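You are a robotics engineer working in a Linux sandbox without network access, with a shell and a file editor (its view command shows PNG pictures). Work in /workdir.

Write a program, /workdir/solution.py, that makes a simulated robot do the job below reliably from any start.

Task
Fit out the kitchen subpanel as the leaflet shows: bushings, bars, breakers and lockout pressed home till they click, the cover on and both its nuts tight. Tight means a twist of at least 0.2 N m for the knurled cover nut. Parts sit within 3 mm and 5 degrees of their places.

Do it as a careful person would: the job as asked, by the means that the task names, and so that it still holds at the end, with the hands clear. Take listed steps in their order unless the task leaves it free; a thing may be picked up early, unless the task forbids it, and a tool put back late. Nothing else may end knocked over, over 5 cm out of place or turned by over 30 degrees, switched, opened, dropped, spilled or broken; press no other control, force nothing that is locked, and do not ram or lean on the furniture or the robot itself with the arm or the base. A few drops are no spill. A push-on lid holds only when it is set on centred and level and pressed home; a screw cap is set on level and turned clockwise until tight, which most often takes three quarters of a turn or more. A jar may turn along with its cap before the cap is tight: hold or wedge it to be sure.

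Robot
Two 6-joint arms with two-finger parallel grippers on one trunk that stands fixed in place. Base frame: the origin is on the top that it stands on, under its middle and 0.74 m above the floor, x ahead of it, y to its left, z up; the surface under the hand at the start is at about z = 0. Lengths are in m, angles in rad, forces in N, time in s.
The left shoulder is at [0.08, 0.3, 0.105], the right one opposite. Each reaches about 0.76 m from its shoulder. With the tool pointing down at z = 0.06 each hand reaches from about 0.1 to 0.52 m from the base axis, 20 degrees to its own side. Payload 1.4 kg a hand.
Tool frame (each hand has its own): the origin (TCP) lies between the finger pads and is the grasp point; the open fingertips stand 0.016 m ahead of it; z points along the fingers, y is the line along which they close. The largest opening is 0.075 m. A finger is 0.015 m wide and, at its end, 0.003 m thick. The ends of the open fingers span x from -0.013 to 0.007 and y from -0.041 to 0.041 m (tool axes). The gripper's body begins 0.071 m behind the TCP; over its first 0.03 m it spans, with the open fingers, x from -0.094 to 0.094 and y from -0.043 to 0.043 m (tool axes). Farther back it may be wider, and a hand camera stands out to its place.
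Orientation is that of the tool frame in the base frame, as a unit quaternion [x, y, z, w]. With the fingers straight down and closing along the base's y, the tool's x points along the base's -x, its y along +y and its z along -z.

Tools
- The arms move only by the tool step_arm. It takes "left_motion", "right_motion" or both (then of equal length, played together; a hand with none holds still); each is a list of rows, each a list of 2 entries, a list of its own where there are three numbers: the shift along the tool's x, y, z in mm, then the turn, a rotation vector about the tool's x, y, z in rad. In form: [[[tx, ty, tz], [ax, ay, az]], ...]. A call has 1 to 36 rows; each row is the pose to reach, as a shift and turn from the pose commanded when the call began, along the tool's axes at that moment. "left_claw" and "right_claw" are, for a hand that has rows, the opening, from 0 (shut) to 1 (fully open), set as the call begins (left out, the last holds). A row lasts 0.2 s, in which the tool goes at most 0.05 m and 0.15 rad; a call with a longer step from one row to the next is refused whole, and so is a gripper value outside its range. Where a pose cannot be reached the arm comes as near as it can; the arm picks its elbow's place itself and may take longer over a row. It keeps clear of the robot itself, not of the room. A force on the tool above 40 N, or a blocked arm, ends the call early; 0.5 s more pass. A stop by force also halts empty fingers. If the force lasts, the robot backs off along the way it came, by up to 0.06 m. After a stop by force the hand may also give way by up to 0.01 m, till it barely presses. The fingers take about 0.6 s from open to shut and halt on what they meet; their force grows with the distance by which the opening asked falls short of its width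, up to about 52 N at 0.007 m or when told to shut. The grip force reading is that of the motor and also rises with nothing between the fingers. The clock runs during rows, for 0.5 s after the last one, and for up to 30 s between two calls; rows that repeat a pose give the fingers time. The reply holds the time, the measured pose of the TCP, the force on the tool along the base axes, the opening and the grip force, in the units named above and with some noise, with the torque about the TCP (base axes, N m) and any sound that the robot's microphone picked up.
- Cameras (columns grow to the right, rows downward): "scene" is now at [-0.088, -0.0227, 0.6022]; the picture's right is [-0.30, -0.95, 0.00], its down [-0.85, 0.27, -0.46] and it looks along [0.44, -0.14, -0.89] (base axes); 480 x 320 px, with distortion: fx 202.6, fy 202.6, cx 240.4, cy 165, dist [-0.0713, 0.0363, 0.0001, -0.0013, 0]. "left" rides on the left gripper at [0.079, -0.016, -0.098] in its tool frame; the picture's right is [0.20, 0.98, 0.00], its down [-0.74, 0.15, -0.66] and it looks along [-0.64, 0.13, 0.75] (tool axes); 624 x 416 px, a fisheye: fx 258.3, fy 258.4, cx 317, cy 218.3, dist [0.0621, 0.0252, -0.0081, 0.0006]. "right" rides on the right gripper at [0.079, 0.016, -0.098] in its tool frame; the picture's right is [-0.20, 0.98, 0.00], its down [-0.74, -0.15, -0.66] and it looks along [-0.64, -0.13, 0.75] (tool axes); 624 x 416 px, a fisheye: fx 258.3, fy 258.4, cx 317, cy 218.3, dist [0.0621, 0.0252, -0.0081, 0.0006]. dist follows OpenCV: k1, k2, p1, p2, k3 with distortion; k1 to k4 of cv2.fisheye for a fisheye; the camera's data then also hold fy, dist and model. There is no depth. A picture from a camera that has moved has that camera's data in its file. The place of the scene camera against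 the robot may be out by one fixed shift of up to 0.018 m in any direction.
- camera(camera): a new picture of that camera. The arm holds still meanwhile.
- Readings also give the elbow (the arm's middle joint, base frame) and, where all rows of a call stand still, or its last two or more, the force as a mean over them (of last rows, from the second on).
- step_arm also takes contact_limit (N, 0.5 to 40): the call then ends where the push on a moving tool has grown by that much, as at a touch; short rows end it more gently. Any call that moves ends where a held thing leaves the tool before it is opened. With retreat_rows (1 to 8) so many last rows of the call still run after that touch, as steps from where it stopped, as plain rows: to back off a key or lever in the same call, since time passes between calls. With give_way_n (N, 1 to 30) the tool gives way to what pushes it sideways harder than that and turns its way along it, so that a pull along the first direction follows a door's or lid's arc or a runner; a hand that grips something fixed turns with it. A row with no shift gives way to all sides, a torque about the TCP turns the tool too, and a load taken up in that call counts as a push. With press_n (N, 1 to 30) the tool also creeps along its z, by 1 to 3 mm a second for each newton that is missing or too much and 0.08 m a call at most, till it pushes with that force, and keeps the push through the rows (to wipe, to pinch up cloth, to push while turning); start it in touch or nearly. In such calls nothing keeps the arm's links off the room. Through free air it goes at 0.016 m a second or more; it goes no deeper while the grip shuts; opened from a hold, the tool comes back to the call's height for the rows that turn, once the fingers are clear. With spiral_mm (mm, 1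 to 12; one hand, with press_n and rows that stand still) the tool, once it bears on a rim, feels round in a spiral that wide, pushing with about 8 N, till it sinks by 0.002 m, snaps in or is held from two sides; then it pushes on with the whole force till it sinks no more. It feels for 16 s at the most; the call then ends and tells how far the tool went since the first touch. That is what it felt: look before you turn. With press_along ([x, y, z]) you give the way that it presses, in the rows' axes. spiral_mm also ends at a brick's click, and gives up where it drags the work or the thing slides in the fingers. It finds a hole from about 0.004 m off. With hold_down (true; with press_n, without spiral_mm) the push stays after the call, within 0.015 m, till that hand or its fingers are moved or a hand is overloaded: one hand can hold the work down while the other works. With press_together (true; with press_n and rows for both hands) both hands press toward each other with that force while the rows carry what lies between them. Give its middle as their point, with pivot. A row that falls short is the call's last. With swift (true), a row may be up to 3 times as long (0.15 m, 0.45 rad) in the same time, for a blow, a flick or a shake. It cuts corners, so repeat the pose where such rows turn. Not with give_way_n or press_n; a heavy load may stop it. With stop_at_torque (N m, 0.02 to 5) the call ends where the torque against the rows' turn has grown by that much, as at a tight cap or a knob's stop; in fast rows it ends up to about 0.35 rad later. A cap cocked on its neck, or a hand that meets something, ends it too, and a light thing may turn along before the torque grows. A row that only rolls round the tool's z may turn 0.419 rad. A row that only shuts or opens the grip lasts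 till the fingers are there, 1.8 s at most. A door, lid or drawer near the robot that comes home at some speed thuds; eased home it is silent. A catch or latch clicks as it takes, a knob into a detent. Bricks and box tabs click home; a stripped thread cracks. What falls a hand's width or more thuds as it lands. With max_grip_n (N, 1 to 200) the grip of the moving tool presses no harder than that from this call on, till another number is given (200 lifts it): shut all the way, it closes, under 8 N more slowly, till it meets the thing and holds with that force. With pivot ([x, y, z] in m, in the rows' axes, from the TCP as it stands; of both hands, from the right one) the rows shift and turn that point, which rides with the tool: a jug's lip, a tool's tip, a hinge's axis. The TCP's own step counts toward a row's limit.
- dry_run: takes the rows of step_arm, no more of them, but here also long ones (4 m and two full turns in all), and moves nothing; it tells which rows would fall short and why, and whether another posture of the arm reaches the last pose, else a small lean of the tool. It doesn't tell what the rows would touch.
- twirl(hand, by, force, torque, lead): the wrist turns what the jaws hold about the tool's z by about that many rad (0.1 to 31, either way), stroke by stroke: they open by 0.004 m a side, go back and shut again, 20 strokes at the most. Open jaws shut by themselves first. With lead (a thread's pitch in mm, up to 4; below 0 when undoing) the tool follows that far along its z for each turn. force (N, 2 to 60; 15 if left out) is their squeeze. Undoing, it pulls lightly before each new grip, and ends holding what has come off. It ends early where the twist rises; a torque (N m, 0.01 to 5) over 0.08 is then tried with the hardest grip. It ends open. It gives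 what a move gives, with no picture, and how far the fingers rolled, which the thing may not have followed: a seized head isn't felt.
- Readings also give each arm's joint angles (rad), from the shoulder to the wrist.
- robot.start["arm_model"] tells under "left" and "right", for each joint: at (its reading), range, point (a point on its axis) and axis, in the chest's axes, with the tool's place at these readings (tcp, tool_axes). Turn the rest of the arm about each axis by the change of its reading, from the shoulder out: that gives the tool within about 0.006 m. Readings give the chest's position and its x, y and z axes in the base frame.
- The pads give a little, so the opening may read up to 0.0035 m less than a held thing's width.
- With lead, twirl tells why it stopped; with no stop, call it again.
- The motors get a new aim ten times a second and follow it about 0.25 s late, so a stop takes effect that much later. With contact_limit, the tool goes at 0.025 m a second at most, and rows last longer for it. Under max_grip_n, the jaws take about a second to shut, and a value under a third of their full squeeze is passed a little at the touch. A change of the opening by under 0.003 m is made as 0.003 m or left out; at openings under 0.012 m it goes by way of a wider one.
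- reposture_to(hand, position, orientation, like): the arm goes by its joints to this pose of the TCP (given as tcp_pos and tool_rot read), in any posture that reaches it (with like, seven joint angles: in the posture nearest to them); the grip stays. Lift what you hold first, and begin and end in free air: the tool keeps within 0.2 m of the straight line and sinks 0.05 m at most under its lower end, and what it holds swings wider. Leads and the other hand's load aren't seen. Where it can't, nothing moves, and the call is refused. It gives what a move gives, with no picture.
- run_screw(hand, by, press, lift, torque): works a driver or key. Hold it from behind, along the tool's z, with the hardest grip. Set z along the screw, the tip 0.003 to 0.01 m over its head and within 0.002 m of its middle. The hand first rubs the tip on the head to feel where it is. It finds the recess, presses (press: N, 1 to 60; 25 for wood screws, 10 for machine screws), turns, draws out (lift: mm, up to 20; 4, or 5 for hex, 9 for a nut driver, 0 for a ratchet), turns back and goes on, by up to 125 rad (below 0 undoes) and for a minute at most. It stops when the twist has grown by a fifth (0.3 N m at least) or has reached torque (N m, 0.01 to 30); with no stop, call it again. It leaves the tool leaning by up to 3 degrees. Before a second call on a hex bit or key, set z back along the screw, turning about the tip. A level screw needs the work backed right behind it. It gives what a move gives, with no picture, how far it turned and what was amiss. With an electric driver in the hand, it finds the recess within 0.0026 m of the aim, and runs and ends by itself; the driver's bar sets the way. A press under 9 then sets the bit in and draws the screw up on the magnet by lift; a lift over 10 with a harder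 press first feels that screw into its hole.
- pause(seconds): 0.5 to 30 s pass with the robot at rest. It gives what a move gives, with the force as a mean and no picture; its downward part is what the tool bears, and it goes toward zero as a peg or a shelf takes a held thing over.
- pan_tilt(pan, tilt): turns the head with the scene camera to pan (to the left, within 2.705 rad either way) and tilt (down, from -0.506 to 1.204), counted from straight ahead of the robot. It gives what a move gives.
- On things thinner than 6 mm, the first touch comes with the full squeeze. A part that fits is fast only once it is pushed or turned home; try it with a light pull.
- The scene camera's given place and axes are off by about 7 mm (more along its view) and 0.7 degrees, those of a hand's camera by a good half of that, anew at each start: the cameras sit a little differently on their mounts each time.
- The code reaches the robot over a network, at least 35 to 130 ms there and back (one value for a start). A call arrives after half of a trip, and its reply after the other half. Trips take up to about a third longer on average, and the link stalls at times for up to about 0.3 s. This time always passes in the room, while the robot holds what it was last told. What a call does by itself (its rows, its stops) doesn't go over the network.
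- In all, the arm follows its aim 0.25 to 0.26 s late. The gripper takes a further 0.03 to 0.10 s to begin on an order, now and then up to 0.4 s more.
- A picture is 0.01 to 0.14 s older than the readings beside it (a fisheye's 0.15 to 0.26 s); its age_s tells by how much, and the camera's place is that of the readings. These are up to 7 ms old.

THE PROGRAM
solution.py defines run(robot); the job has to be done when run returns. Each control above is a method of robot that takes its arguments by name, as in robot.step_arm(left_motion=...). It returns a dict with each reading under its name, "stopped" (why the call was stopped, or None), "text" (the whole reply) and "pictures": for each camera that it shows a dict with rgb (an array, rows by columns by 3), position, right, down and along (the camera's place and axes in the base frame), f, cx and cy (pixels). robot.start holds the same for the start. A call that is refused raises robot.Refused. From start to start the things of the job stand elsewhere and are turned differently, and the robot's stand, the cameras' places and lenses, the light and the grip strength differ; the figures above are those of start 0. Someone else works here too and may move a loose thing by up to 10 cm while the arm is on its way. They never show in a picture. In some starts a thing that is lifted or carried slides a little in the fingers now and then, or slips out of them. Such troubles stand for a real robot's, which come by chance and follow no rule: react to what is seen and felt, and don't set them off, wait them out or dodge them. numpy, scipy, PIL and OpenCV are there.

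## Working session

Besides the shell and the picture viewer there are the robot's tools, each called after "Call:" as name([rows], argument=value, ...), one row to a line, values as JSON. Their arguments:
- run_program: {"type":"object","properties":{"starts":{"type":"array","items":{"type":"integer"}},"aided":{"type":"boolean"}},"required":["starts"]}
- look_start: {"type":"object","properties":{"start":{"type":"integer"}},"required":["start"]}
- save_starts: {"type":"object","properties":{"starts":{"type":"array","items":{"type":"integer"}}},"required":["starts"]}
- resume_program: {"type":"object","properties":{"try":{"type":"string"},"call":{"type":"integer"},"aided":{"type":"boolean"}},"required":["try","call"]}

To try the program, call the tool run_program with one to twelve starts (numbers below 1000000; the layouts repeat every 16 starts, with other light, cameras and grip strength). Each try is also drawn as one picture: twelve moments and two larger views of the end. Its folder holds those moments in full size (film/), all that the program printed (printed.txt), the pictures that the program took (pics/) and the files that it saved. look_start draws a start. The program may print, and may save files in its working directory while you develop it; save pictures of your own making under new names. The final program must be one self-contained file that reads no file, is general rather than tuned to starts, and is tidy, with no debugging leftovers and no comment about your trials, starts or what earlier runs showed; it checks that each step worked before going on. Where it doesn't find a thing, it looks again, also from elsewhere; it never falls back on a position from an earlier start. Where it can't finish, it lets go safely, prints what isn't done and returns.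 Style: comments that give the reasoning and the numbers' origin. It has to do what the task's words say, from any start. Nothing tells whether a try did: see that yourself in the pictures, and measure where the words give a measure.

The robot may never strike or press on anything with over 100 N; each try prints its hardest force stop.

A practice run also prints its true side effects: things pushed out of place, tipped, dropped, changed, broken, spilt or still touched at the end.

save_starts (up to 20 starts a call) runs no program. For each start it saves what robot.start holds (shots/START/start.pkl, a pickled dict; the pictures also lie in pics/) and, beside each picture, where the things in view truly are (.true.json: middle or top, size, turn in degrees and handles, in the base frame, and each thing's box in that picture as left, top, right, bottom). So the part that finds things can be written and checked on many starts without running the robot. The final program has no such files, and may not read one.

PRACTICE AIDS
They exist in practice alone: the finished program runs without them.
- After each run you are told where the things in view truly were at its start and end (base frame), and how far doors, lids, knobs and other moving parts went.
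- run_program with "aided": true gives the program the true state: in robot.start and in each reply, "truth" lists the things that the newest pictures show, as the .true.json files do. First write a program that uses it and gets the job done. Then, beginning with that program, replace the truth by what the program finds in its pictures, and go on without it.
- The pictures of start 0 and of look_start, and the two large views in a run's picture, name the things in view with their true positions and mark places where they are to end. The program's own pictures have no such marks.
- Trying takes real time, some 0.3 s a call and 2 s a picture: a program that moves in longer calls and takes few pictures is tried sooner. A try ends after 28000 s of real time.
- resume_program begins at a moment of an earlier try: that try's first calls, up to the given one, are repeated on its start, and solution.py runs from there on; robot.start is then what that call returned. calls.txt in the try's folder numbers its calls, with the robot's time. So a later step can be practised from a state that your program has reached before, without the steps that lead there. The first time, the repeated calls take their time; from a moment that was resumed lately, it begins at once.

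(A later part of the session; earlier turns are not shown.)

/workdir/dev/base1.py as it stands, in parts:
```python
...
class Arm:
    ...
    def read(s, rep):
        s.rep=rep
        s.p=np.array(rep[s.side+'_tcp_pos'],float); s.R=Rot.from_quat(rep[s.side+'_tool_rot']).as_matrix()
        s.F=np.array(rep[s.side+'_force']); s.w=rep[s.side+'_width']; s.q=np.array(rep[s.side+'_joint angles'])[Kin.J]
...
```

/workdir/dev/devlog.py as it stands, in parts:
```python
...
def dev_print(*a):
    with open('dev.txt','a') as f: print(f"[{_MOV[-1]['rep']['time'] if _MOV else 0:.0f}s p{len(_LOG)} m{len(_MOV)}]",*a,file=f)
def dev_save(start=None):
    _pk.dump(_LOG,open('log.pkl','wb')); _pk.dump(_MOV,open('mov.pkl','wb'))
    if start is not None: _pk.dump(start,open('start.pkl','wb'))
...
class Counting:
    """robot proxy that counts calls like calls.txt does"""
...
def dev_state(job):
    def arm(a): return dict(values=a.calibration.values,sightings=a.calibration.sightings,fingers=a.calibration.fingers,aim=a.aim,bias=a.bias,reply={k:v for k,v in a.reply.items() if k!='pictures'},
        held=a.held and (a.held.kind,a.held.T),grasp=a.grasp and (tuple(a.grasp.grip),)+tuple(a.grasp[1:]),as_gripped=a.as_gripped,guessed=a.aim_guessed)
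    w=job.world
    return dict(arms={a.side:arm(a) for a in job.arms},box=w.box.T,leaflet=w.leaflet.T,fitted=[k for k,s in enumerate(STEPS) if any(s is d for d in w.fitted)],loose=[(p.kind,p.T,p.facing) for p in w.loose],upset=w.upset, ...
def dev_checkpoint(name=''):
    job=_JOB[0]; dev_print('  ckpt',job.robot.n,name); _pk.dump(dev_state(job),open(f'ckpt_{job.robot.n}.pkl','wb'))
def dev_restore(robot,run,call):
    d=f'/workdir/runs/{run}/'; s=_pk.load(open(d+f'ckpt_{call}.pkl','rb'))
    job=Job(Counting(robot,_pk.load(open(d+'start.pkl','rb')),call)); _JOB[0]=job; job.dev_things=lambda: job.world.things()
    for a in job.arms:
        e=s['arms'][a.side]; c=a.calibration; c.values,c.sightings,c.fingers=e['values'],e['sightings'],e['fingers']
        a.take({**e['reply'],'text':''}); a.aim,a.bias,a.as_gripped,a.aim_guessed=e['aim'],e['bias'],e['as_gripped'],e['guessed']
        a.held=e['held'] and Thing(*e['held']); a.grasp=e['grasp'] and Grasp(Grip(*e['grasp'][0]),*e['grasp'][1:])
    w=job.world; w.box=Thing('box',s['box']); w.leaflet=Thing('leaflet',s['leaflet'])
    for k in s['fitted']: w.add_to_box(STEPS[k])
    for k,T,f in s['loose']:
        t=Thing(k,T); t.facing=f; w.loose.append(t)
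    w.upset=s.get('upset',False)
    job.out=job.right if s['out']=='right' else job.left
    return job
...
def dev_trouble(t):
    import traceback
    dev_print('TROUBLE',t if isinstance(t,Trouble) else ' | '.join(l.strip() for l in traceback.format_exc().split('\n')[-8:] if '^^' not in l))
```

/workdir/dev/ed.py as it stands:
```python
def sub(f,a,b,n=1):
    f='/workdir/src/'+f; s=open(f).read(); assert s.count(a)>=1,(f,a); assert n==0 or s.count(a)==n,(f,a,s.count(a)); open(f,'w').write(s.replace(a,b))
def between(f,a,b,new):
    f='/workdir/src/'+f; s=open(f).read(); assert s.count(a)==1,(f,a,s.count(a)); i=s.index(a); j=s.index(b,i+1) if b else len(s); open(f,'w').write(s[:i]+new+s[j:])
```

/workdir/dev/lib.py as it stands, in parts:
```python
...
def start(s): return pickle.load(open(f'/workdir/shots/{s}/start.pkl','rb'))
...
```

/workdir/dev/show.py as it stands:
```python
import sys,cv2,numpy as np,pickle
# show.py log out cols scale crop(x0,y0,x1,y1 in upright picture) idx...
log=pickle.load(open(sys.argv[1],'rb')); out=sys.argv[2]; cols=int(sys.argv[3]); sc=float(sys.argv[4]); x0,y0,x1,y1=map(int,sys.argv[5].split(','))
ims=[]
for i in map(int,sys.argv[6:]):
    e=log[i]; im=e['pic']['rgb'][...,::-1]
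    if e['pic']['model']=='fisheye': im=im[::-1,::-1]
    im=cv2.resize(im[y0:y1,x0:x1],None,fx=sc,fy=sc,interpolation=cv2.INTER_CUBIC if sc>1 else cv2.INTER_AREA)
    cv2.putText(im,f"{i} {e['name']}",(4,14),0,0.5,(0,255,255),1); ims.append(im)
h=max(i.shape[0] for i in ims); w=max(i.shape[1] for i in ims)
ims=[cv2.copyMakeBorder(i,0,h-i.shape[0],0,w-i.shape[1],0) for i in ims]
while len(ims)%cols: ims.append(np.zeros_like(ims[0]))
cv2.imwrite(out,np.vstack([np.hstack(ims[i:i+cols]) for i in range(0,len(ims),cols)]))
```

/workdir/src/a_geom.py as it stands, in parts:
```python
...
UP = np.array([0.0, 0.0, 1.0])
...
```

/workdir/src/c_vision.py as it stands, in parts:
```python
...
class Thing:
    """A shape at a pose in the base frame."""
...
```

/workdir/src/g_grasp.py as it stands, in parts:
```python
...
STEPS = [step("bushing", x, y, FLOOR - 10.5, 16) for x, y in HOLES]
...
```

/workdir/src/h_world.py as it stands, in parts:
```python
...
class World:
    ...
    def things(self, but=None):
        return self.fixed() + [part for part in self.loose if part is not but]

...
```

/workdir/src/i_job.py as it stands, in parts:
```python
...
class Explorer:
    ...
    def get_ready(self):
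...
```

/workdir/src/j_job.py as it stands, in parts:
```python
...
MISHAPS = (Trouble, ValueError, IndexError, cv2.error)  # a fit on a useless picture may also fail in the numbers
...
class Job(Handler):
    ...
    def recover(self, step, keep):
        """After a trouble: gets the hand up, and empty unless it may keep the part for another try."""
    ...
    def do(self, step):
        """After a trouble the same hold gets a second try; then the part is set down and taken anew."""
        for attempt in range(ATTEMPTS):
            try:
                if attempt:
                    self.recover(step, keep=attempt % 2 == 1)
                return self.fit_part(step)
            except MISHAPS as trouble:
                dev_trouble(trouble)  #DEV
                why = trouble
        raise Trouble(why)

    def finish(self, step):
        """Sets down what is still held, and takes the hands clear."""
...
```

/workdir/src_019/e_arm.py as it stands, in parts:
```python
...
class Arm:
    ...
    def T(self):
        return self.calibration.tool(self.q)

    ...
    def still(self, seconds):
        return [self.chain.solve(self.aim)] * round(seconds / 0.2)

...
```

```bash
cd /workdir && cat > dev/e13.py <<'E'
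import traceback
RESUME=None
DROP_P=0.7
DROP=[None]
_play=Arm.play
def _dropping_play(self,joints,opening=None,**options):
    d=DROP[0]
    if d and self.held and not options and len(joints)>=4 and _TAG[0] in (('pick',) if d[0]=='lift' else ('align','set down')):
        DROP[0]=None; k=len(joints)-2 if d[0]=='lift' else max(1,int(d[1]*(len(joints)-2)))
        r=_play(self,joints[:k],opening)
        if r: return r
        _play(self,joints[k:k+2],self.opening+0.012); _play(self,self.still(1.0),0.0)
        dev_print('  DROPPED',self.held.kind,d,self.T[:3,3])
        return 'the held thing left the tool'
    return _play(self,joints,opening,**options)
Arm.play=_dropping_play
def run(robot):
    if RESUME: job=dev_restore(robot,*RESUME)
    else: job=Job(Counting(robot)); _JOB[0]=job; job.dev_things=lambda: job.world.things()
    rng=np.random.default_rng(int(abs(job.robot.start['right_force'][0])*10+job.robot.start['pictures']['scene']['rgb'].sum())); stp=None
    try:
        if not RESUME: job.get_ready()
        for k,stp in enumerate(STEPS):
            u=rng.random(3)
            if any(stp is d for d in job.world.fitted): continue
            dev_print('=====',k,stp.kind,'cpu',round(_time.process_time())); dev_checkpoint()
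            DROP[0]=(('lift',) if u[1]<0.55 else ('carry',round(u[2],2))) if u[0]<DROP_P else None
            try: job.do(stp)
            except MISHAPS as t:
                dev_print('GAVE UP',t if isinstance(t,Trouble) else traceback.format_exc())
                if k>=13: break
                try: job.recover(stp,False)
                except MISHAPS as t: dev_trouble(t)
                if job.out.held: break
        else: stp=None
        job.finish(stp)
        dev_print('FINISHED',len(job.world.fitted))
    except Exception: dev_print(traceback.format_exc())
    finally: dev_save(job.robot.start)
E
cat > dev/exp.sh <<'E'
#!/bin/bash
# exp.sh eNN [run call] : experiment build
cd /workdir; if [ -n "$2" ]; then sed "s/^RESUME=None/RESUME=('$2',$3)/" dev/$1.py > tmp/e6r.py; else cp dev/$1.py tmp/e6r.py; fi; dev/build.sh tmp/e6r.py
E
python - <<'E'
import re
f='/workdir/dev/devlog.py'; s=open(f).read()
s=s.replace("loose=[(p.kind,p.T,p.facing) for p in w.loose]","loose=[(p.kind,p.T,p.facing,p.unsure) for p in w.loose],last_seen=job.last_seen")
s=s.replace("""    for k,T,f in s['loose']:
        t=Thing(k,T); t.facing=f; w.loose.append(t)""","""    for k,T,f,*u in s['loose']:
        t=Thing(k,T); t.facing=f; t.unsure=any(u); w.loose.append(t)
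    job.last_seen=s.get('last_seen',job.last_seen)""")
open(f,'w').write(s)
E
cd dev; python - <<'E'
from ed import *
sub('j_job.py','''                if attempt:
''','''                if attempt:
                    dev_checkpoint("trouble")  #DEV
''',1)
E
cd ..; cat dev/sum.py; dev/exp.sh e13
```

```text
import sys,glob,re
# sum.py run... : the noteworthy lines;  sum.py run a b : all lines (but noise) between times a and b
def clean(l):
    l=re.sub(r",? ?'stops so far[^']*'","",l.rstrip())
    if 'note' in l and (l.endswith('None []') or 'changed by as much' in l): return None
    l=l.replace('; the commanded pose is now the measured one','').replace(' (right hand)','').replace(' (the readings are from after the stop)','').replace('hand out of reach, approached as far as the arm can','OOR')
    return re.sub(r'  +',' ',l)
args=sys.argv[1:]
span=None
if len(args)==3 and args[1].isdigit() and '_' in args[0]: span=(int(args[1]),int(args[2])); args=args[:1]
for r in args:
  for d in sorted(glob.glob(f'/workdir/runs/{r}'+('' if '_' in r else '*'))):
    print('##',d.split('/')[-1]); head=None; n=0
    for l in open(d+'/dev.txt'):
        l=clean(l)
        if not l: continue
        if span:
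            m=re.match(r'\[(\d+)s',l)
            if not m or span[0]<=int(m.group(1))<=span[1]: print(l[:210])
            continue
        if '=====' in l: head=' '.join(l.split('=====')[1].split()[:2]); n=0; continue
        if 'DONE' in l and l.endswith('1'): continue
        if not re.search(r'TROUBLE|SLID|note|lowered \((?!0, 0)|aside|Trace|Error|on top|DONE|UNSEEN|GAVE UP|FINISHED|raked|File',l) or re.search(r"heard: (snap|click)'\]$|torque",l): continue
        n+=1
        if n>14 and not re.search('GAVE|FINISHED|Error|File',l): continue
        print((f'<{head}> ' if head else '   ')+l[:140]); head=None
```

Call:
run_program(starts=[101,106])

```text
start 101: the program ran to its end; ended at 959 s after 588 calls; force stops 0; side effects: sp breaker4 is still touched; picture: runs/024_start101/film.png
truly, at the start (base frame, m): subpanel cover middle [0.28, 0.171, 0.015], turned -75.0 degrees; cable bushing middle [0.219, -0.399, 0.011], turned -111.0 degrees; cable bushing middle [0.23, -0.47, 0.011], turned -58.0 degrees; cable bushing middle [0.153, -0.475, 0.011], turned -101.0 degrees; cable bushing middle [0.251, -0.619, 0.011], turned -96.0 degrees; white neutral bar middle [0.537, 0.033, 0.011], turned -79.0 degrees; green ground bar middle [0.553, 0.131, 0.011], turned -83.0 degrees; wide main breaker middle [0.421, -0.405, 0.034], turned -101.0 degrees; yellow topped breaker middle [0.311, -0.535, 0.034], turned -98.0 degrees; blue topped breaker middle [0.314, -0.417, 0.034], turned -92.0 degrees; white topped breaker middle [0.473, -0.602, 0.034], turned -65.0 degrees; yellow topped breaker middle [0.431, -0.519, 0.034], turned -80.0 degrees; yellow topped breaker middle [0.374, -0.63, 0.034], turned -108.0 degrees; blue topped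 breaker middle [0.335, -0.485, 0.034], turned -95.0 degrees; knurled cover nut middle [0.448, 0.11, 0.007], turned -95.0 degrees; knurled cover nut middle [0.664, 0.026, 0.007], turned -89.0 degrees
truly, at the end (base frame, m): subpanel cover middle [0.28, 0.171, 0.015], turned -75.0 degrees; cable bushing middle [0.262, -0.29, 0.018], turned -64.0 degrees; cable bushing middle [0.262, -0.11, 0.018], turned -43.0 degrees; cable bushing middle [0.262, -0.23, 0.018], turned -69.0 degrees; cable bushing middle [0.262, -0.17, 0.018], turned -64.0 degrees; white neutral bar middle [0.3, -0.148, 0.031], turned 90.0 degrees; green ground bar middle [0.3, -0.252, 0.031], turned -90.0 degrees; wide main breaker middle [0.375, -0.116, 0.054], turned -90.0 degrees; yellow topped breaker middle [0.375, -0.158, 0.054], turned -90.0 degrees; blue topped breaker middle [0.375, -0.186, 0.054], turned -90.0 degrees; white topped breaker middle [0.375, -0.214, 0.054], turned -90.0 degrees; yellow topped breaker middle [0.472, -0.366, 0.161], turned -8.0 degrees; yellow topped breaker middle [0.375, -0.242, 0.054], turned -90.0 degrees; blue topped breaker middle [0.335, -0.485, 0.034], turned -95.0 degrees; knurled cover nut middle [0.448, 0.11, 0.007], turned -95.0 degrees; knurled cover nut middle [0.664, 0.026, 0.007], turned -89.0 degrees
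The right arm didn't get clear: no clear way for the right arm.
The right arm didn't get clear: no clear way for the right arm.
The right arm didn't get clear: no clear way for the right arm.

start 106: the program ran to its end; ended at 3173 s after 2012 calls; force stops 0; side effects: none; picture: runs/024_start106/film.png
truly, at the start (base frame, m): subpanel cover middle [0.265, 0.205, 0.015], turned -73.0 degrees; cable bushing middle [0.175, -0.31, 0.011], turned -88.0 degrees; cable bushing middle [0.139, -0.417, 0.011], turned -79.0 degrees; cable bushing middle [0.121, -0.491, 0.011], turned -89.0 degrees; cable bushing middle [0.244, -0.533, 0.011], turned -53.0 degrees; white neutral bar middle [0.442, 0.103, 0.011], turned -70.0 degrees; green ground bar middle [0.464, 0.2, 0.011], turned -91.0 degrees; wide main breaker middle [0.378, -0.351, 0.034], turned -98.0 degrees; yellow topped breaker middle [0.261, -0.469, 0.034], turned -95.0 degrees; blue topped breaker middle [0.271, -0.355, 0.034], turned -92.0 degrees; white topped breaker middle [0.457, -0.513, 0.034], turned -96.0 degrees; yellow topped breaker middle [0.401, -0.429, 0.034], turned -87.0 degrees; yellow topped breaker middle [0.34, -0.55, 0.034], turned -87.0 degrees; blue topped breaker middle [0.259, -0.398, 0.034], turned -89.0 degrees; knurled cover nut middle [0.4, -0.019, 0.007], turned -101.0 degrees; knurled cover nut middle [0.549, 0.175, 0.007], turned -118.0 degrees
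truly, at the end (base frame, m): subpanel cover middle [0.28, -0.15, 0.077], turned -90.0 degrees; cable bushing middle [0.165, -0.288, 0.011], turned -51.0 degrees; wide main breaker middle [0.325, -0.066, 0.054], turned -90.0 degrees; yellow topped breaker middle [0.325, -0.192, 0.054], turned -90.0 degrees; blue topped breaker middle [0.325, -0.136, 0.054], turned -89.0 degrees; white topped breaker middle [0.325, -0.164, 0.054], turned -90.0 degrees; yellow topped breaker middle [0.325, -0.108, 0.054], turned -90.0 degrees; yellow topped breaker middle [0.325, -0.22, 0.054], turned -90.0 degrees; blue topped breaker middle [0.325, -0.248, 0.054], turned -90.0 degrees; knurled cover nut middle [0.25, -0.031, 0.072], turned -13.0 degrees; knurled cover nut middle [0.25, -0.269, 0.072], turned -171.0 degrees; handle lockout middle [0.131, -0.08, 0.01], turned -91.0 degrees
```

```bash
cd /workdir && sed -i 's/|raked|File/|raked|File|DROPPED|  new |set down at/' dev/sum.py && sed -i 's/if n>14 and/if n>int(__import__("os").environ.get("N",14)) and/' dev/sum.py && python dev/sum.py 024_start101 | grep -v "^ *\[[0-9]\{1,2\}s\|^ *\[1[0-2][0-9]s.*new" | cut -c1-150
```

```text
## 024_start101
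<1 bushing> [154s p22 m57] DROPPED bushing ('lift',) [ 0.264 -0.614 0.11 ]
   [154s p22 m57] TROUBLE the bushing has slipped out
<3 bushing> [302s p37 m126] DROPPED bushing ('lift',) [ 0.226 -0.4 0.106]
   [302s p37 m126] TROUBLE the bushing has slipped out
<4 neutral> [402s p50 m176] DONE neutral in place 0
<5 ground> [431s p53 m190] set down at [0.16 0.02 0. ] up [0. 0. 1.] 0.32 [-1.18 1.07 -1.37 0.09 -0.01 0.07]
   [437s p53 m193] DROPPED ground ('carry', np.float64(0.41)) [0.362 0.008 0.122]
   [437s p53 m193] TROUBLE the ground has slipped out
   [469s p58 m212] set down at [0.386 0.003 0.026] up [ 0. -0.64 0.76] 0.29 [-0.37 1.1 -1.8 1.47 -1.02 0.22]
<6 main> [568s p74 m263] DROPPED main ('lift',) [ 0.427 -0.4 0.133]
   [568s p74 m263] TROUBLE the main has slipped out
<7 yellow> [641s p83 m301] DROPPED yellow ('lift',) [ 0.314 -0.534 0.149]
   [641s p83 m301] TROUBLE the yellow has slipped out
<10 yellow> [816s p102 m399] DROPPED yellow ('carry', np.float64(0.62)) [ 0.407 -0.313 0.171]
   [816s p102 m399] TROUBLE the yellow has slipped out
<11 yellow> [905s p112 m440] DROPPED yellow ('lift',) [ 0.474 -0.342 0.098]
   [905s p112 m440] TROUBLE the yellow has slipped out
   [941s p117 m451] set down at [ 0.217 -0.405 0.002] up [ 0. -0.18 0.98] 0.41 [-1.32 1.12 -1.9 -0.08 0.67 -0.49]
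   [941s p117 m451] TROUBLE no clear way for the right arm
   [943s p118 m452] set down at [ 0.217 -0.405 0.002] up [ 0. -0.18 0.98] 0.41 [-1.32 1.12 -1.9 -0.08 0.67 -0.49]
   [943s p118 m452] TROUBLE no clear way for the right arm
   [945s p119 m453] set down at [ 0.217 -0.405 0.002] up [ 0. -0.18 0.98] 0.41 [-1.32 1.12 -1.9 -0.08 0.67 -0.49]
   [945s p119 m453] TROUBLE no clear way for the right arm
   [946s p120 m454] set down at [ 0.217 -0.405 0.002] up [ 0. -0.18 0.98] 0.41 [-1.32 1.12 -1.9 -0.08 0.67 -0.49]
   [946s p120 m454] TROUBLE no clear way for the right arm
   [948s p121 m455] set down at [ 0.217 -0.405 0.002] up [ 0. -0.18 0.98] 0.41 [-1.32 1.12 -1.9 -0.08 0.67 -0.49]
   [948s p121 m455] TROUBLE no clear way for the right arm
   [950s p122 m456] set down at [ 0.217 -0.405 0.002] up [ 0. -0.18 0.98] 0.41 [-1.32 1.12 -1.9 -0.08 0.67 -0.49]
   [950s p122 m456] TROUBLE no clear way for the right arm
   [952s p123 m457] GAVE UP no clear way for the right arm
   [959s p127 m461] FINISHED 11
```

```bash
cd /workdir && ls -la --time-style=full-iso runs/024_start101/dev.txt runs/024_start106/dev.txt runs/024_start101/ckpt_4*.pkl | cut -c30-; python dev/sum.py 024_start101 900 942 | cut -c1-170; N=30 python dev/sum.py 024_start106 | grep -v "^ *\[[0-9]\{1,2\}s\|^ *\[1[0-2][0-9]s.*new" | cut -c1-130
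```

```text
09 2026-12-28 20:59:53.773519581 +0000 runs/024_start101/ckpt_411.pkl
08 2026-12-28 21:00:16.027986925 +0000 runs/024_start101/ckpt_421.pkl
04 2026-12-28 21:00:56.230856339 +0000 runs/024_start101/ckpt_445.pkl
07 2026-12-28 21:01:18.709515469 +0000 runs/024_start101/ckpt_454.pkl
02 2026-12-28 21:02:00.438175441 +0000 runs/024_start101/ckpt_474.pkl
94 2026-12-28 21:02:27.869720597 +0000 runs/024_start101/ckpt_485.pkl
56 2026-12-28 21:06:46.773730060 +0000 runs/024_start101/dev.txt
42 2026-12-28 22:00:01.737660490 +0000 runs/024_start106/dev.txt
## 024_start101
[900s p111 m437] gripped 45.0 46.0 [2.7 0.3 1.4] [-3.9 1.8 20.7]
[900s p112 m437] hold 0.75 147 [-0.2 -0.3 2.3 0.1 0.3 0.4]
[905s p112 m440] DROPPED yellow ('lift',) [ 0.474 -0.342 0.098]
[905s p112 m440] TROUBLE the yellow has slipped out
[905s p112 m440] ckpt 552 trouble
[909s p114 m442] new yellow [ 0.502 -0.396 0.013] 34 up [-0. -1. 0.] 0.2
[922s p115 m443] pick right yellow 76 [-0.6 -1. -0.2 -0. 0.3 0. ] z 1.3 cost 2.06 lean 1.17 0.0 play 6.0 0
[928s p116 m444] pick right yellow 25 [ 1.3 0.2 1.6 0. -0.4 -0. ] z 1.1 cost 2.06 lean 1.17 0.0 play 6.0 0
[937s p116 m449] at grasp [ 0.6 0. -0.4] [-4.3 0.9 -0.2]
[939s p116 m450] gripped 45.3 46.0 [ 0. 1.2 -1.1] [-1.1 0. 0.4]
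[939s p117 m450] hold 0.83 119 [-0.4 -0.3 0.4 -0.2 0.9 0.2]
[941s p117 m451] set down at [ 0.217 -0.405 0.002] up [ 0. -0.18 0.98] 0.41 [-1.32 1.12 -1.9 -0.08 0.67 -0.49]
[941s p117 m451] TROUBLE no clear way for the right arm
[941s p117 m451] ckpt 568 trouble
## 024_start106
<0 bushing> [106s p17 m32] DROPPED bushing ('carry', np.float64(0.66)) [ 0.286 -0.156 0.123]
   [106s p17 m32] TROUBLE the bushing has slipped out
<2 bushing> [310s p45 m112] DROPPED bushing ('lift',) [ 0.185 -0.308 0.106]
   [310s p45 m112] TROUBLE the bushing has slipped out
   [331s p50 m117] TROUBLE the bushing can't be gripped where it is
   [348s p55 m126] set down at [ 0.18 -0.491 0.015] up [1. 0. 0.] 2.04 [-1.21 1.13 -1.61 0.06 0.18 -0.37]
   [393s p60 m146] set down at [ 0.142 -0.521 0.002] up [0.18 0. 0.98] 0.46 [-0.99 0.97 -1.48 -0.06 -0.21 0.36]
<3 bushing> [480s p68 m182] aside [-0.115 -0.138 -0. ] [-0.115 -0.138 0. ]
   [480s p68 m182] TROUBLE no bushing is within reach
   [509s p71 m185] aside [-0.114 -0.137 0.001] [-0.115 -0.138 0. ]
   [509s p71 m185] TROUBLE no bushing is within reach
   [539s p74 m188] aside [-0.115 -0.138 0. ] [-0.115 -0.138 0. ]
   [539s p74 m188] TROUBLE no bushing is within reach
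   [567s p77 m191] aside [-0.115 -0.138 0. ] [-0.115 -0.138 0. ]
   [567s p77 m191] TROUBLE no bushing is within reach
   [593s p80 m194] aside [-0.115 -0.137 0. ] [-0.115 -0.138 0. ]
   [593s p80 m194] TROUBLE no bushing is within reach
   [619s p83 m197] aside [-0.115 -0.137 0. ] [-0.115 -0.138 0. ]
   [619s p83 m197] TROUBLE no bushing is within reach
   [644s p86 m200] aside [-0.115 -0.138 0. ] [-0.115 -0.138 0. ]
   [644s p86 m200] TROUBLE no bushing is within reach
   [668s p89 m203] aside [-0.115 -0.137 0. ] [-0.115 -0.138 0. ]
   [668s p89 m203] TROUBLE no bushing is within reach
   [668s p89 m203] GAVE UP no bushing is within reach
<4 neutral> [714s p94 m220] set down at [0.14 0.08 0. ] up [0. 0. 1.] 0.32 [-1.29 1.5 -1.89 0.4 0.03 -0.37]
   [743s p97 m229] TROUBLE the neutral can't be gripped where it is
   [765s p100 m233] UNSEEN neutral
   [768s p101 m234] UNSEEN neutral
   [775s p102 m235] aside [-0.143 0.234 -0.002] [-0.144 0.234 0. ]
   [796s p108 m241] TROUBLE the neutral can't be made out
   [809s p111 m245] note left None ["left OOR: row 1 (row 1: the arm would meet the robot's body; short by 0.005 m and 0.0 rad)"]
   [810s p111 m246] TROUBLE the left arm was stopped: out of reach
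   [865s p121 m269] set down at [ 0.14 -0.1 0. ] up [0. 0. 1.] 0.38 [ 1.24 1.54 -1.95 0.36 0.03 0.29]
<5 ground> [956s p132 m319] DROPPED ground ('lift',) [0.466 0.203 0.111]
   [956s p132 m319] TROUBLE the ground has slipped out
   [981s p137 m332] set down at [0.446 0.063 0.026] up [ 0. -0.64 0.76] 0.58 [-0.18 1.04 -1.81 1.72 -1.11 0.28]
<6 main> [1089s p155 m383] SLID 7.1 [0.4 6.1 0.2]
   [1095s p156 m388] SLID 7.1 [0.4 6. 0.2]
<9 white> [1215s p169 m460] DROPPED white ('lift',) [ 0.453 -0.508 0.149]
   [1215s p169 m460] TROUBLE the white has slipped out
   [1248s p174 m479] SLID 3.4 [0.3 2.3 3.8]
   [1254s p175 m484] SLID 3.5 [0.3 2.4 3.8]
<10 yellow> [1293s p179 m507] SLID 2.1 [-0.2 2.2 1.4]
   [1297s p180 m510] SLID 2.3 [-0.2 2.4 1.5]
<11 yellow> [1331s p183 m531] DROPPED yellow ('lift',) [ 0.341 -0.548 0.148]
   [1331s p183 m531] TROUBLE the yellow has slipped out
<13 cover> [1445s p198 m597] DROPPED cover ('lift',) [0.259 0.197 0.105]
   [1445s p198 m597] TROUBLE the cover has slipped out
   [1469s p203 m612] TROUBLE no clear way for the right arm
   [1470s p204 m613] set down at [ 0.32 -0.46 0. ] up [0. 0. 1.] 0.38 [-0.59 1.57 -2. 0.73 0.24 0.51]
   [1470s p204 m613] TROUBLE no clear way for the right arm
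   [1477s p205 m614] TROUBLE no clear way for the right arm
   [1479s p206 m615] set down at [ 0.32 -0.46 0. ] up [0. 0. 1.] 0.38 [-0.59 1.57 -2. 0.73 0.24 0.51]
   [1479s p206 m615] TROUBLE no clear way for the right arm
<14 nut> [1549s p213 m651] DROPPED nut ('lift',) [0.549 0.178 0.097]
   [1549s p213 m651] TROUBLE the nut has slipped out
   [1588s p218 m671] set down at [0.24 0.06 0. ] up [0. 0. 1.] 0.44 [-1.04 1.46 -1.86 0.52 0.42 1.18]
   [1626s p221 m680] TROUBLE the nut can't be gripped where it is
   [1641s p224 m683] UNSEEN nut
   [1646s p225 m684] UNSEEN nut
   [1651s p226 m685] aside [ 0.12 0.132 -0.002] [0.12 0.131 0. ]
   [1687s p232 m707] SLID 1.0 [-0.2 0. 4. ]
   [1704s p233 m721] lowered (1.1, 1.9) [-0.8 -0.7 15.6 -0.4 0.3 0.1] [ 0. -1.2 0.5]
   [1712s p234 m729] lowered (-1.1, -1.9) [-0.8 -0.6 15.5 -0.4 -0.4 0.1] [-0.6 -1.7 0.5]
   [1721s p235 m737] lowered (-1.6, 0.9) [-0.4 -1.4 16.1 -1. 0.1 -0. ] [-0.7 -1.3 -0.2]
   [1727s p236 m742] lowered (1.6, -0.9) [ 0.1 -2.5 15.2 0. -0.4 -0.2] [ 0.1 -0.4 0.6]
   [1735s p237 m750] lowered (2.1, 3.8) [ 0.3 -1.5 15.4 -0.4 0.4 -0. ] [-2.1 -2.9 -1.7]
   [1744s p238 m758] lowered (-2.1, -3.8) [ 0.1 -1.5 15.5 -0.8 -1.4 0.1] [-0.9 -1.8 -0.1]
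   [1753s p239 m766] lowered (-0.5, 2.8) [ 0.6 -1.2 15.4 -0.6 0.5 -0. ] [ 0.6 -0.4 0.5]
   [1761s p240 m774] lowered (0.5, -2.8) [ 0.1 -2.2 15.4 -0.2 -1. 0. ] [-1. -2.2 -0.3]
   [1770s p241 m782] lowered (2.6, 1.0) [ 0.5 -2.5 15.5 -0.2 -0. -0.2] [-2.2 -3.2 -0.9]
   [1779s p242 m790] lowered (-2.6, -1.0) [ 0.4 -1.4 15.6 -1. -0.5 0.1] [-0.8 -0.3 -0.3]
   [1783s p243 m795] TROUBLE the nut doesn't go in
   [1807s p248 m817] lowered (1.1, 1.9) [-0.6 0.8 11. 0.4 0.3 -0.2] [-0.8 0.6 0.5]
   [1814s p249 m823] lowered (-1.1, -1.9) [-1.8 1. 11.4 -0. -0.5 -0.1] [-3.5 -3.9 -0.7]
   [1820s p250 m828] lowered (-1.6, 0.9) [-0.5 2. 11.1 -0.1 0.2 0.3] [-0.5 -1.4 -0.5]
   [1829s p251 m836] lowered (1.6, -0.9) [-0.7 0.6 11.1 0.7 0.2 0.1] [-1.9 -0.9 0.7]
   [1838s p252 m844] lowered (2.1, 3.8) [-0.7 1.2 11.1 0.4 0.7 -0.2] [0.2 0.1 1.4]
   [1846s p253 m852] lowered (-2.1, -3.8) [-1.6 0.5 11.6 -0. -0.8 -0.1] [-1.9 -1.6 -0.1]
   [1855s p254 m860] lowered (-0.5, 2.8) [-0.4 2.1 11.1 0.1 0.5 -0.1] [-1.4 -2.3 0.3]
   [1863s p255 m867] lowered (0.5, -2.8) [-0.9 0.5 11.4 0.4 -0.9 0.1] [0.4 0.8 2.3]
   [1872s p256 m875] lowered (2.6, 1.0) [-0.7 0.8 11.3 0.8 0.3 -0.1] [0. 0.5 0.5]
   [1879s p257 m881] lowered (-2.6, -1.0) [-1. 2.3 11.8 -0.7 -0.4 0.2] [-1.8 -2.5 -1.2]
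   [1884s p258 m887] TROUBLE the nut doesn't go in
<15 nut> [2123s p270 m975] set down at [0.18 0.08 0. ] up [0. 0. 1.] 0.35 [-1.01 1.42 -1.85 0.42 0.03 0.39]
   [2127s p270 m977] note left None ['heard: thud']
   [2128s p270 m978] DROPPED nut ('carry', np.float64(0.74)) [0.18 0.08 0.11]
   [2128s p270 m978] TROUBLE the nut has slipped out
<16 lockout> [2351s p281 m1069] note right None ['heard: thud']
   [2353s p281 m1070] DROPPED lockout ('carry', np.float64(0.13)) [ 0.11 -0.557 0.153]
   [2353s p281 m1070] TROUBLE the lockout has slipped out
   [2365s p285 m1074] TROUBLE the lockout can't be gripped where it is
   [2398s p290 m1091] set down at [ 0.271 -0.465 0.023] up [-0. 1. 0.] 2.25 [-1.14 1.49 -2.02 0.36 1.02 1.7 ]
   [2412s p291 m1092] SLID 2.8 [-0.4 3.1 -2.7]
   [2433s p294 m1100] UNSEEN lockout
   [2461s p298 m1116] set down at [ 0.24 -0.361 0.002] up [0. 0.09 1. ] 0.24 [-0.66 1.03 -1.67 -0.07 0.29 -0.34]
   [2485s p302 m1125] TROUBLE the lockout can't be gripped where it is
   [2518s p307 m1142] set down at [ 0.231 -0.485 0.023] up [-0. 1. 0.] 2.25 [-1.32 1.4 -1.94 0.13 0.97 1.99]
   [2552s p310 m1150] UNSEEN lockout
   [2566s p313 m1157] set down at [ 0.379 -0.402 0.006] up [0. 0.27 0.96] 0.45 [-0.68 1.2 -1.65 0.23 0.93 1.78]
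   [2613s p319 m1176] SLID 1.3 [-0.1 1.4 -0.1]
   [2624s p320 m1185] lowered (-0.0, 2.2) [ 0.4 -2. 11.5 0.2 0.3 0.4] [-2.1 -2.8 -1.6]
   [2631s p321 m1190] lowered (0.0, -2.2) [-0.4 2.3 11.6 -0.3 0. -0.1] [0.6 0.6 0.6]
   [2639s p322 m1198] lowered (-1.8, -0.0) [ 2.2 1.6 11.3 0.3 -0.2 -0.1] [-4.3 -3.3 -1.4]
   [2648s p323 m1206] lowered (1.8, 0.0) [-2. 1. 11.5 -0. 0.4 0. ] [-0.7 -0.4 1.3]
   [2655s p324 m1211] lowered (-0.0, 4.4) [-0.3 -3.1 11.5 0.2 -0.1 -0. ] [-2.7 -1.6 -1. ]
   [2664s p325 m1219] lowered (0.0, -4.4) [-0.5 4.4 11.9 -0.2 0.4 0.3] [-4.1 -3.2 -0.7]
   [2673s p326 m1227] lowered (-1.8, 2.2) [ 3.1 -0.5 11.3 0.2 0.2 -0.1] [-0.1 -0.8 0.6]
   [2682s p327 m1235] lowered (1.8, -2.2) [-2. 2.6 12.1 -0.1 0.3 0.1] [-3.9 -3.9 -1.1]
   [2691s p328 m1243] lowered (1.8, 2.2) [-0.6 -1. 11.3 -0.1 0.2 -0.1] [-3. -2.8 -1.3]
   [2698s p329 m1248] lowered (-1.8, -2.2) [ 2.8 2.4 11.7 -0.1 0.3 -0. ] [2.6 2. 3.9]
   [2703s p330 m1254] TROUBLE the lockout doesn't go in
   [2704s p331 m1255] set down at [ 0.14 -0.08 0. ] up [0. 0. 1.] 0.38 [ 1.26 1.48 -1.91 0.38 0.04 0.28]
   [2708s p332 m1256] SLID 1.4 [-0.4 1.7 -0.3]
   [2756s p338 m1284] lowered (-0.0, 2.2) [ 0.3 -1.6 11.8 0.1 0.3 0.1] [-1.7 -1.5 0.1]
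   [2765s p339 m1292] lowered (0.0, -2.2) [-0.2 2.7 12.1 0.1 0.1 0.1] [-4.2 -2.6 -0.7]
   [2771s p340 m1297] lowered (-1.8, -0.0) [ 2.7 1.1 11.9 0.3 -0. -0. ] [-3.5 -3.5 -2. ]
   [2780s p341 m1305] lowered (1.8, 0.0) [-2.3 1. 12.2 -0.1 0.5 0. ] [-3.5 -2.9 -1.7]
   [3150s p392 m1608] GAVE UP the lockout doesn't go in
   [3173s p395 m1617] FINISHED 15
```

```bash
cd /workdir && python dev/show.py runs/024_start106/log.pkl tmp/a.png 5 1.5 190,170,440,400 278 279 283 284 288 289 290 293 294 296 297 299 301 305 306 309 310 312 315 319 && python dev/sum.py 024_start106 2340 2600 | grep -v "box 0\|ckpt\|held \|survey" | cut -c1-140 | head -70
```

```text
## 024_start106
[2342s p280 m1063] bench 1.9 [-0.2 4.1 0.5]
[2344s p280 m1065] at grasp [-0.2 -0.1 0.1] [ 0.4 0.3 -1.8]
[2346s p280 m1066] gripped 15.6 16 [-0.1 -0.3 0.3] [ 0. 0.6 -0.6]
[2346s p281 m1066] hold 0.93 33 [-0.2 -0.1 0.4 -0.1 0. 0. ]
[2351s p281 m1069] note right None ['heard: thud']
[2353s p281 m1070] DROPPED lockout ('carry', np.float64(0.13)) [ 0.11 -0.557 0.153]
[2353s p281 m1070] TROUBLE the lockout has slipped out
[2356s p283 m1072] new lockout [ 0.118 -0.585 0.001] -83 up [-0. -0. 1.] 0.6
[2362s p284 m1073] pick right lockout 81 [-0.1 -0. 0.3 0. -0. 0.4] z 0.8 cost 0.28 lean 0.0 0.0 play 8.0 0
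[2365s p285 m1074] pick right lockout 26 [ 0.4 0.6 20.5 -0.9 -180. -0. ] z 1.4 cost 0.28 lean 0.0 0.0 play 8.0 0
[2365s p285 m1074] TROUBLE the lockout can't be gripped where it is
[2378s p288 m1077] pick right lockout 79 [ 1. 2.1 -1.1 -0. 0. 0.2] z 2.9 cost 3.73 lean 2.54 0.0 play 6.0 0
[2381s p289 m1078] pick right lockout 25 [-0.4 -0.3 1. 0. 0. -0.2] z 1.9 cost 3.73 lean 2.54 0.0 play 6.0 0
[2391s p289 m1085] bench 1.7 [-0.9 3. 0.3]
[2394s p289 m1089] at grasp [0.4 0.4 0.3] [ 1.9 -1.1 0.7]
[2396s p289 m1090] gripped 15.6 16.0 [0.4 0.6 0.1] [-2. 1.2 1.4]
[2396s p290 m1090] hold 0.74 37 [ 0.3 -0.2 0.8 0.1 -0. 0. ]
[2398s p290 m1091] set down at [ 0.271 -0.465 0.023] up [-0. 1. 0.] 2.25 [-1.14 1.49 -2.02 0.36 1.02 1.7 ]
[2412s p291 m1092] SLID 2.8 [-0.4 3.1 -2.7]
[2420s p291 m1096] down [-1.8 0.2 4.3 -1.8 -0.7 -0.1] [-1.3 0.1 -0.4]
[2431s p293 m1099] pick right lockout 75 [ 0.7 0.6 3.6 0. -0.5 0. ] z 0.8 cost 1.8 lean 0.97 0.0 play 6.0 0
[2433s p294 m1100] UNSEEN lockout
[2436s p295 m1101] pick right lockout 64 [ -2.2 -0.2 20. 0. 179.9 0. ] z 0.7 cost 2.52 lean 1.17 0.0 play 6.0 0
[2441s p296 m1102] pick right lockout 75 [ 0.3 -1. 2.8 0. -3.1 -0. ] z -0.3 cost 1.86 lean 0.77 0.0 play 6.0 0
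[2443s p297 m1103] pick right lockout 46 [-1.5 0.9 0.3 0. 1.8 0. ] z 0.6 cost 1.86 lean 0.77 0.0 play 6.0 0
[2455s p297 m1112] bench -0.7 [-0.5 -0.7 1. ]
[2458s p297 m1114] at grasp [ 0.6 -0.6 -0. ] [-0.3 -2.8 0.1]
[2459s p297 m1115] gripped 15.6 16.0 [ 0.4 -0.2 -0.1] [ 0.1 0.4 -0.3]
[2459s p298 m1115] hold 0.96 19 [ 0.1 0. -0.8 0.1 0.1 0.1]
[2461s p298 m1116] set down at [ 0.24 -0.361 0.002] up [0. 0.09 1. ] 0.24 [-0.66 1.03 -1.67 -0.07 0.29 -0.34]
[2476s p299 m1121] down [ 1.6 -3.6 -2.3 -1.2 -0.9 0.5] [ 2.2 -1.6 -2.3]
[2482s p301 m1124] pick right lockout 85 [ 0.3 -0.9 1.9 0. 0. -0. ] z -0.7 cost 0.21 lean 0.0 0.0 play 8.0 0
[2485s p302 m1125] pick right lockout 26 [ 0.2 0.4 20. 180. -1. 0. ] z -0.7 cost 0.21 lean 0.0 0.0 play 8.0 0
[2485s p302 m1125] TROUBLE the lockout can't be gripped where it is
[2497s p305 m1128] pick right lockout 81 [ 0.6 -0.3 -1.3 0. 0. 0. ] z 1.3 cost 3.65 lean 2.54 3.14 play 6.0 0
[2500s p306 m1129] pick right lockout 25 [-0.7 -1.3 1.3 -0. -0. -0.1] z 0.1 cost 3.65 lean 2.54 3.14 play 6.0 0
[2512s p306 m1137] bench 1.3 [-0.2 0.1 0.9]
[2515s p306 m1140] at grasp [ 0.1 -0.2 0.2] [-2. 2.6 0.1]
[2516s p306 m1141] gripped 15.6 16.0 [-0.9 0.1 0.2] [ 1.9 -0.5 0. ]
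[2516s p307 m1141] hold 0.83 34 [-0.2 -0.2 0.9 0.3 -0. 0.2]
[2518s p307 m1142] set down at [ 0.231 -0.485 0.023] up [-0. 1. 0.] 2.25 [-1.32 1.4 -1.94 0.13 0.97 1.99]
[2541s p308 m1147] down [-1. 1. 4.7 -1.4 0.1 -0.2] [-0.4 0.4 -0.8]
[2552s p310 m1150] UNSEEN lockout
[2555s p311 m1151] pick right lockout 63 [ 0.5 1.2 3.4 0. -0.8 0. ] z 2.2 cost 2.53 lean 1.17 0.0 play 6.0 0
[2558s p312 m1152] pick right lockout 35 [ 1. 0.1 0.5 -0. -0.2 0. ] z 2.3 cost 2.53 lean 1.17 0.0 play 6.0 0
[2562s p312 m1155] at grasp [-0.1 -0.2 -0.5] [-0.5 -0.2 1.7]
[2564s p312 m1156] gripped 15.2 16.0 [-0.1 0.3 -1. ] [-2.5 0.7 0.4]
[2564s p313 m1156] hold 0.82 25 [ 0. 0.1 0.3 0.2 -0.3 0.1]
[2566s p313 m1157] set down at [ 0.379 -0.402 0.006] up [0. 0.27 0.96] 0.45 [-0.68 1.2 -1.65 0.23 0.93 1.78]
[2582s p314 m1162] down [ 1.3 -0.9 -0. -0.2 -0.2 -0.3] [ 0.6 -3.7 1.5]
[2589s p316 m1165] pick right lockout 82 [-1.6 -4.1 -1.1 -0. 0. -0.1] z -1.3 cost 0.27 lean 0.0 0.0 play 8.0 0
[2592s p317 m1166] pick right lockout 26 [-0. -0. 0.1 0. -0. 0. ] z -1.2 cost 0.27 lean 0.0 0.0 play 8.0 0
```

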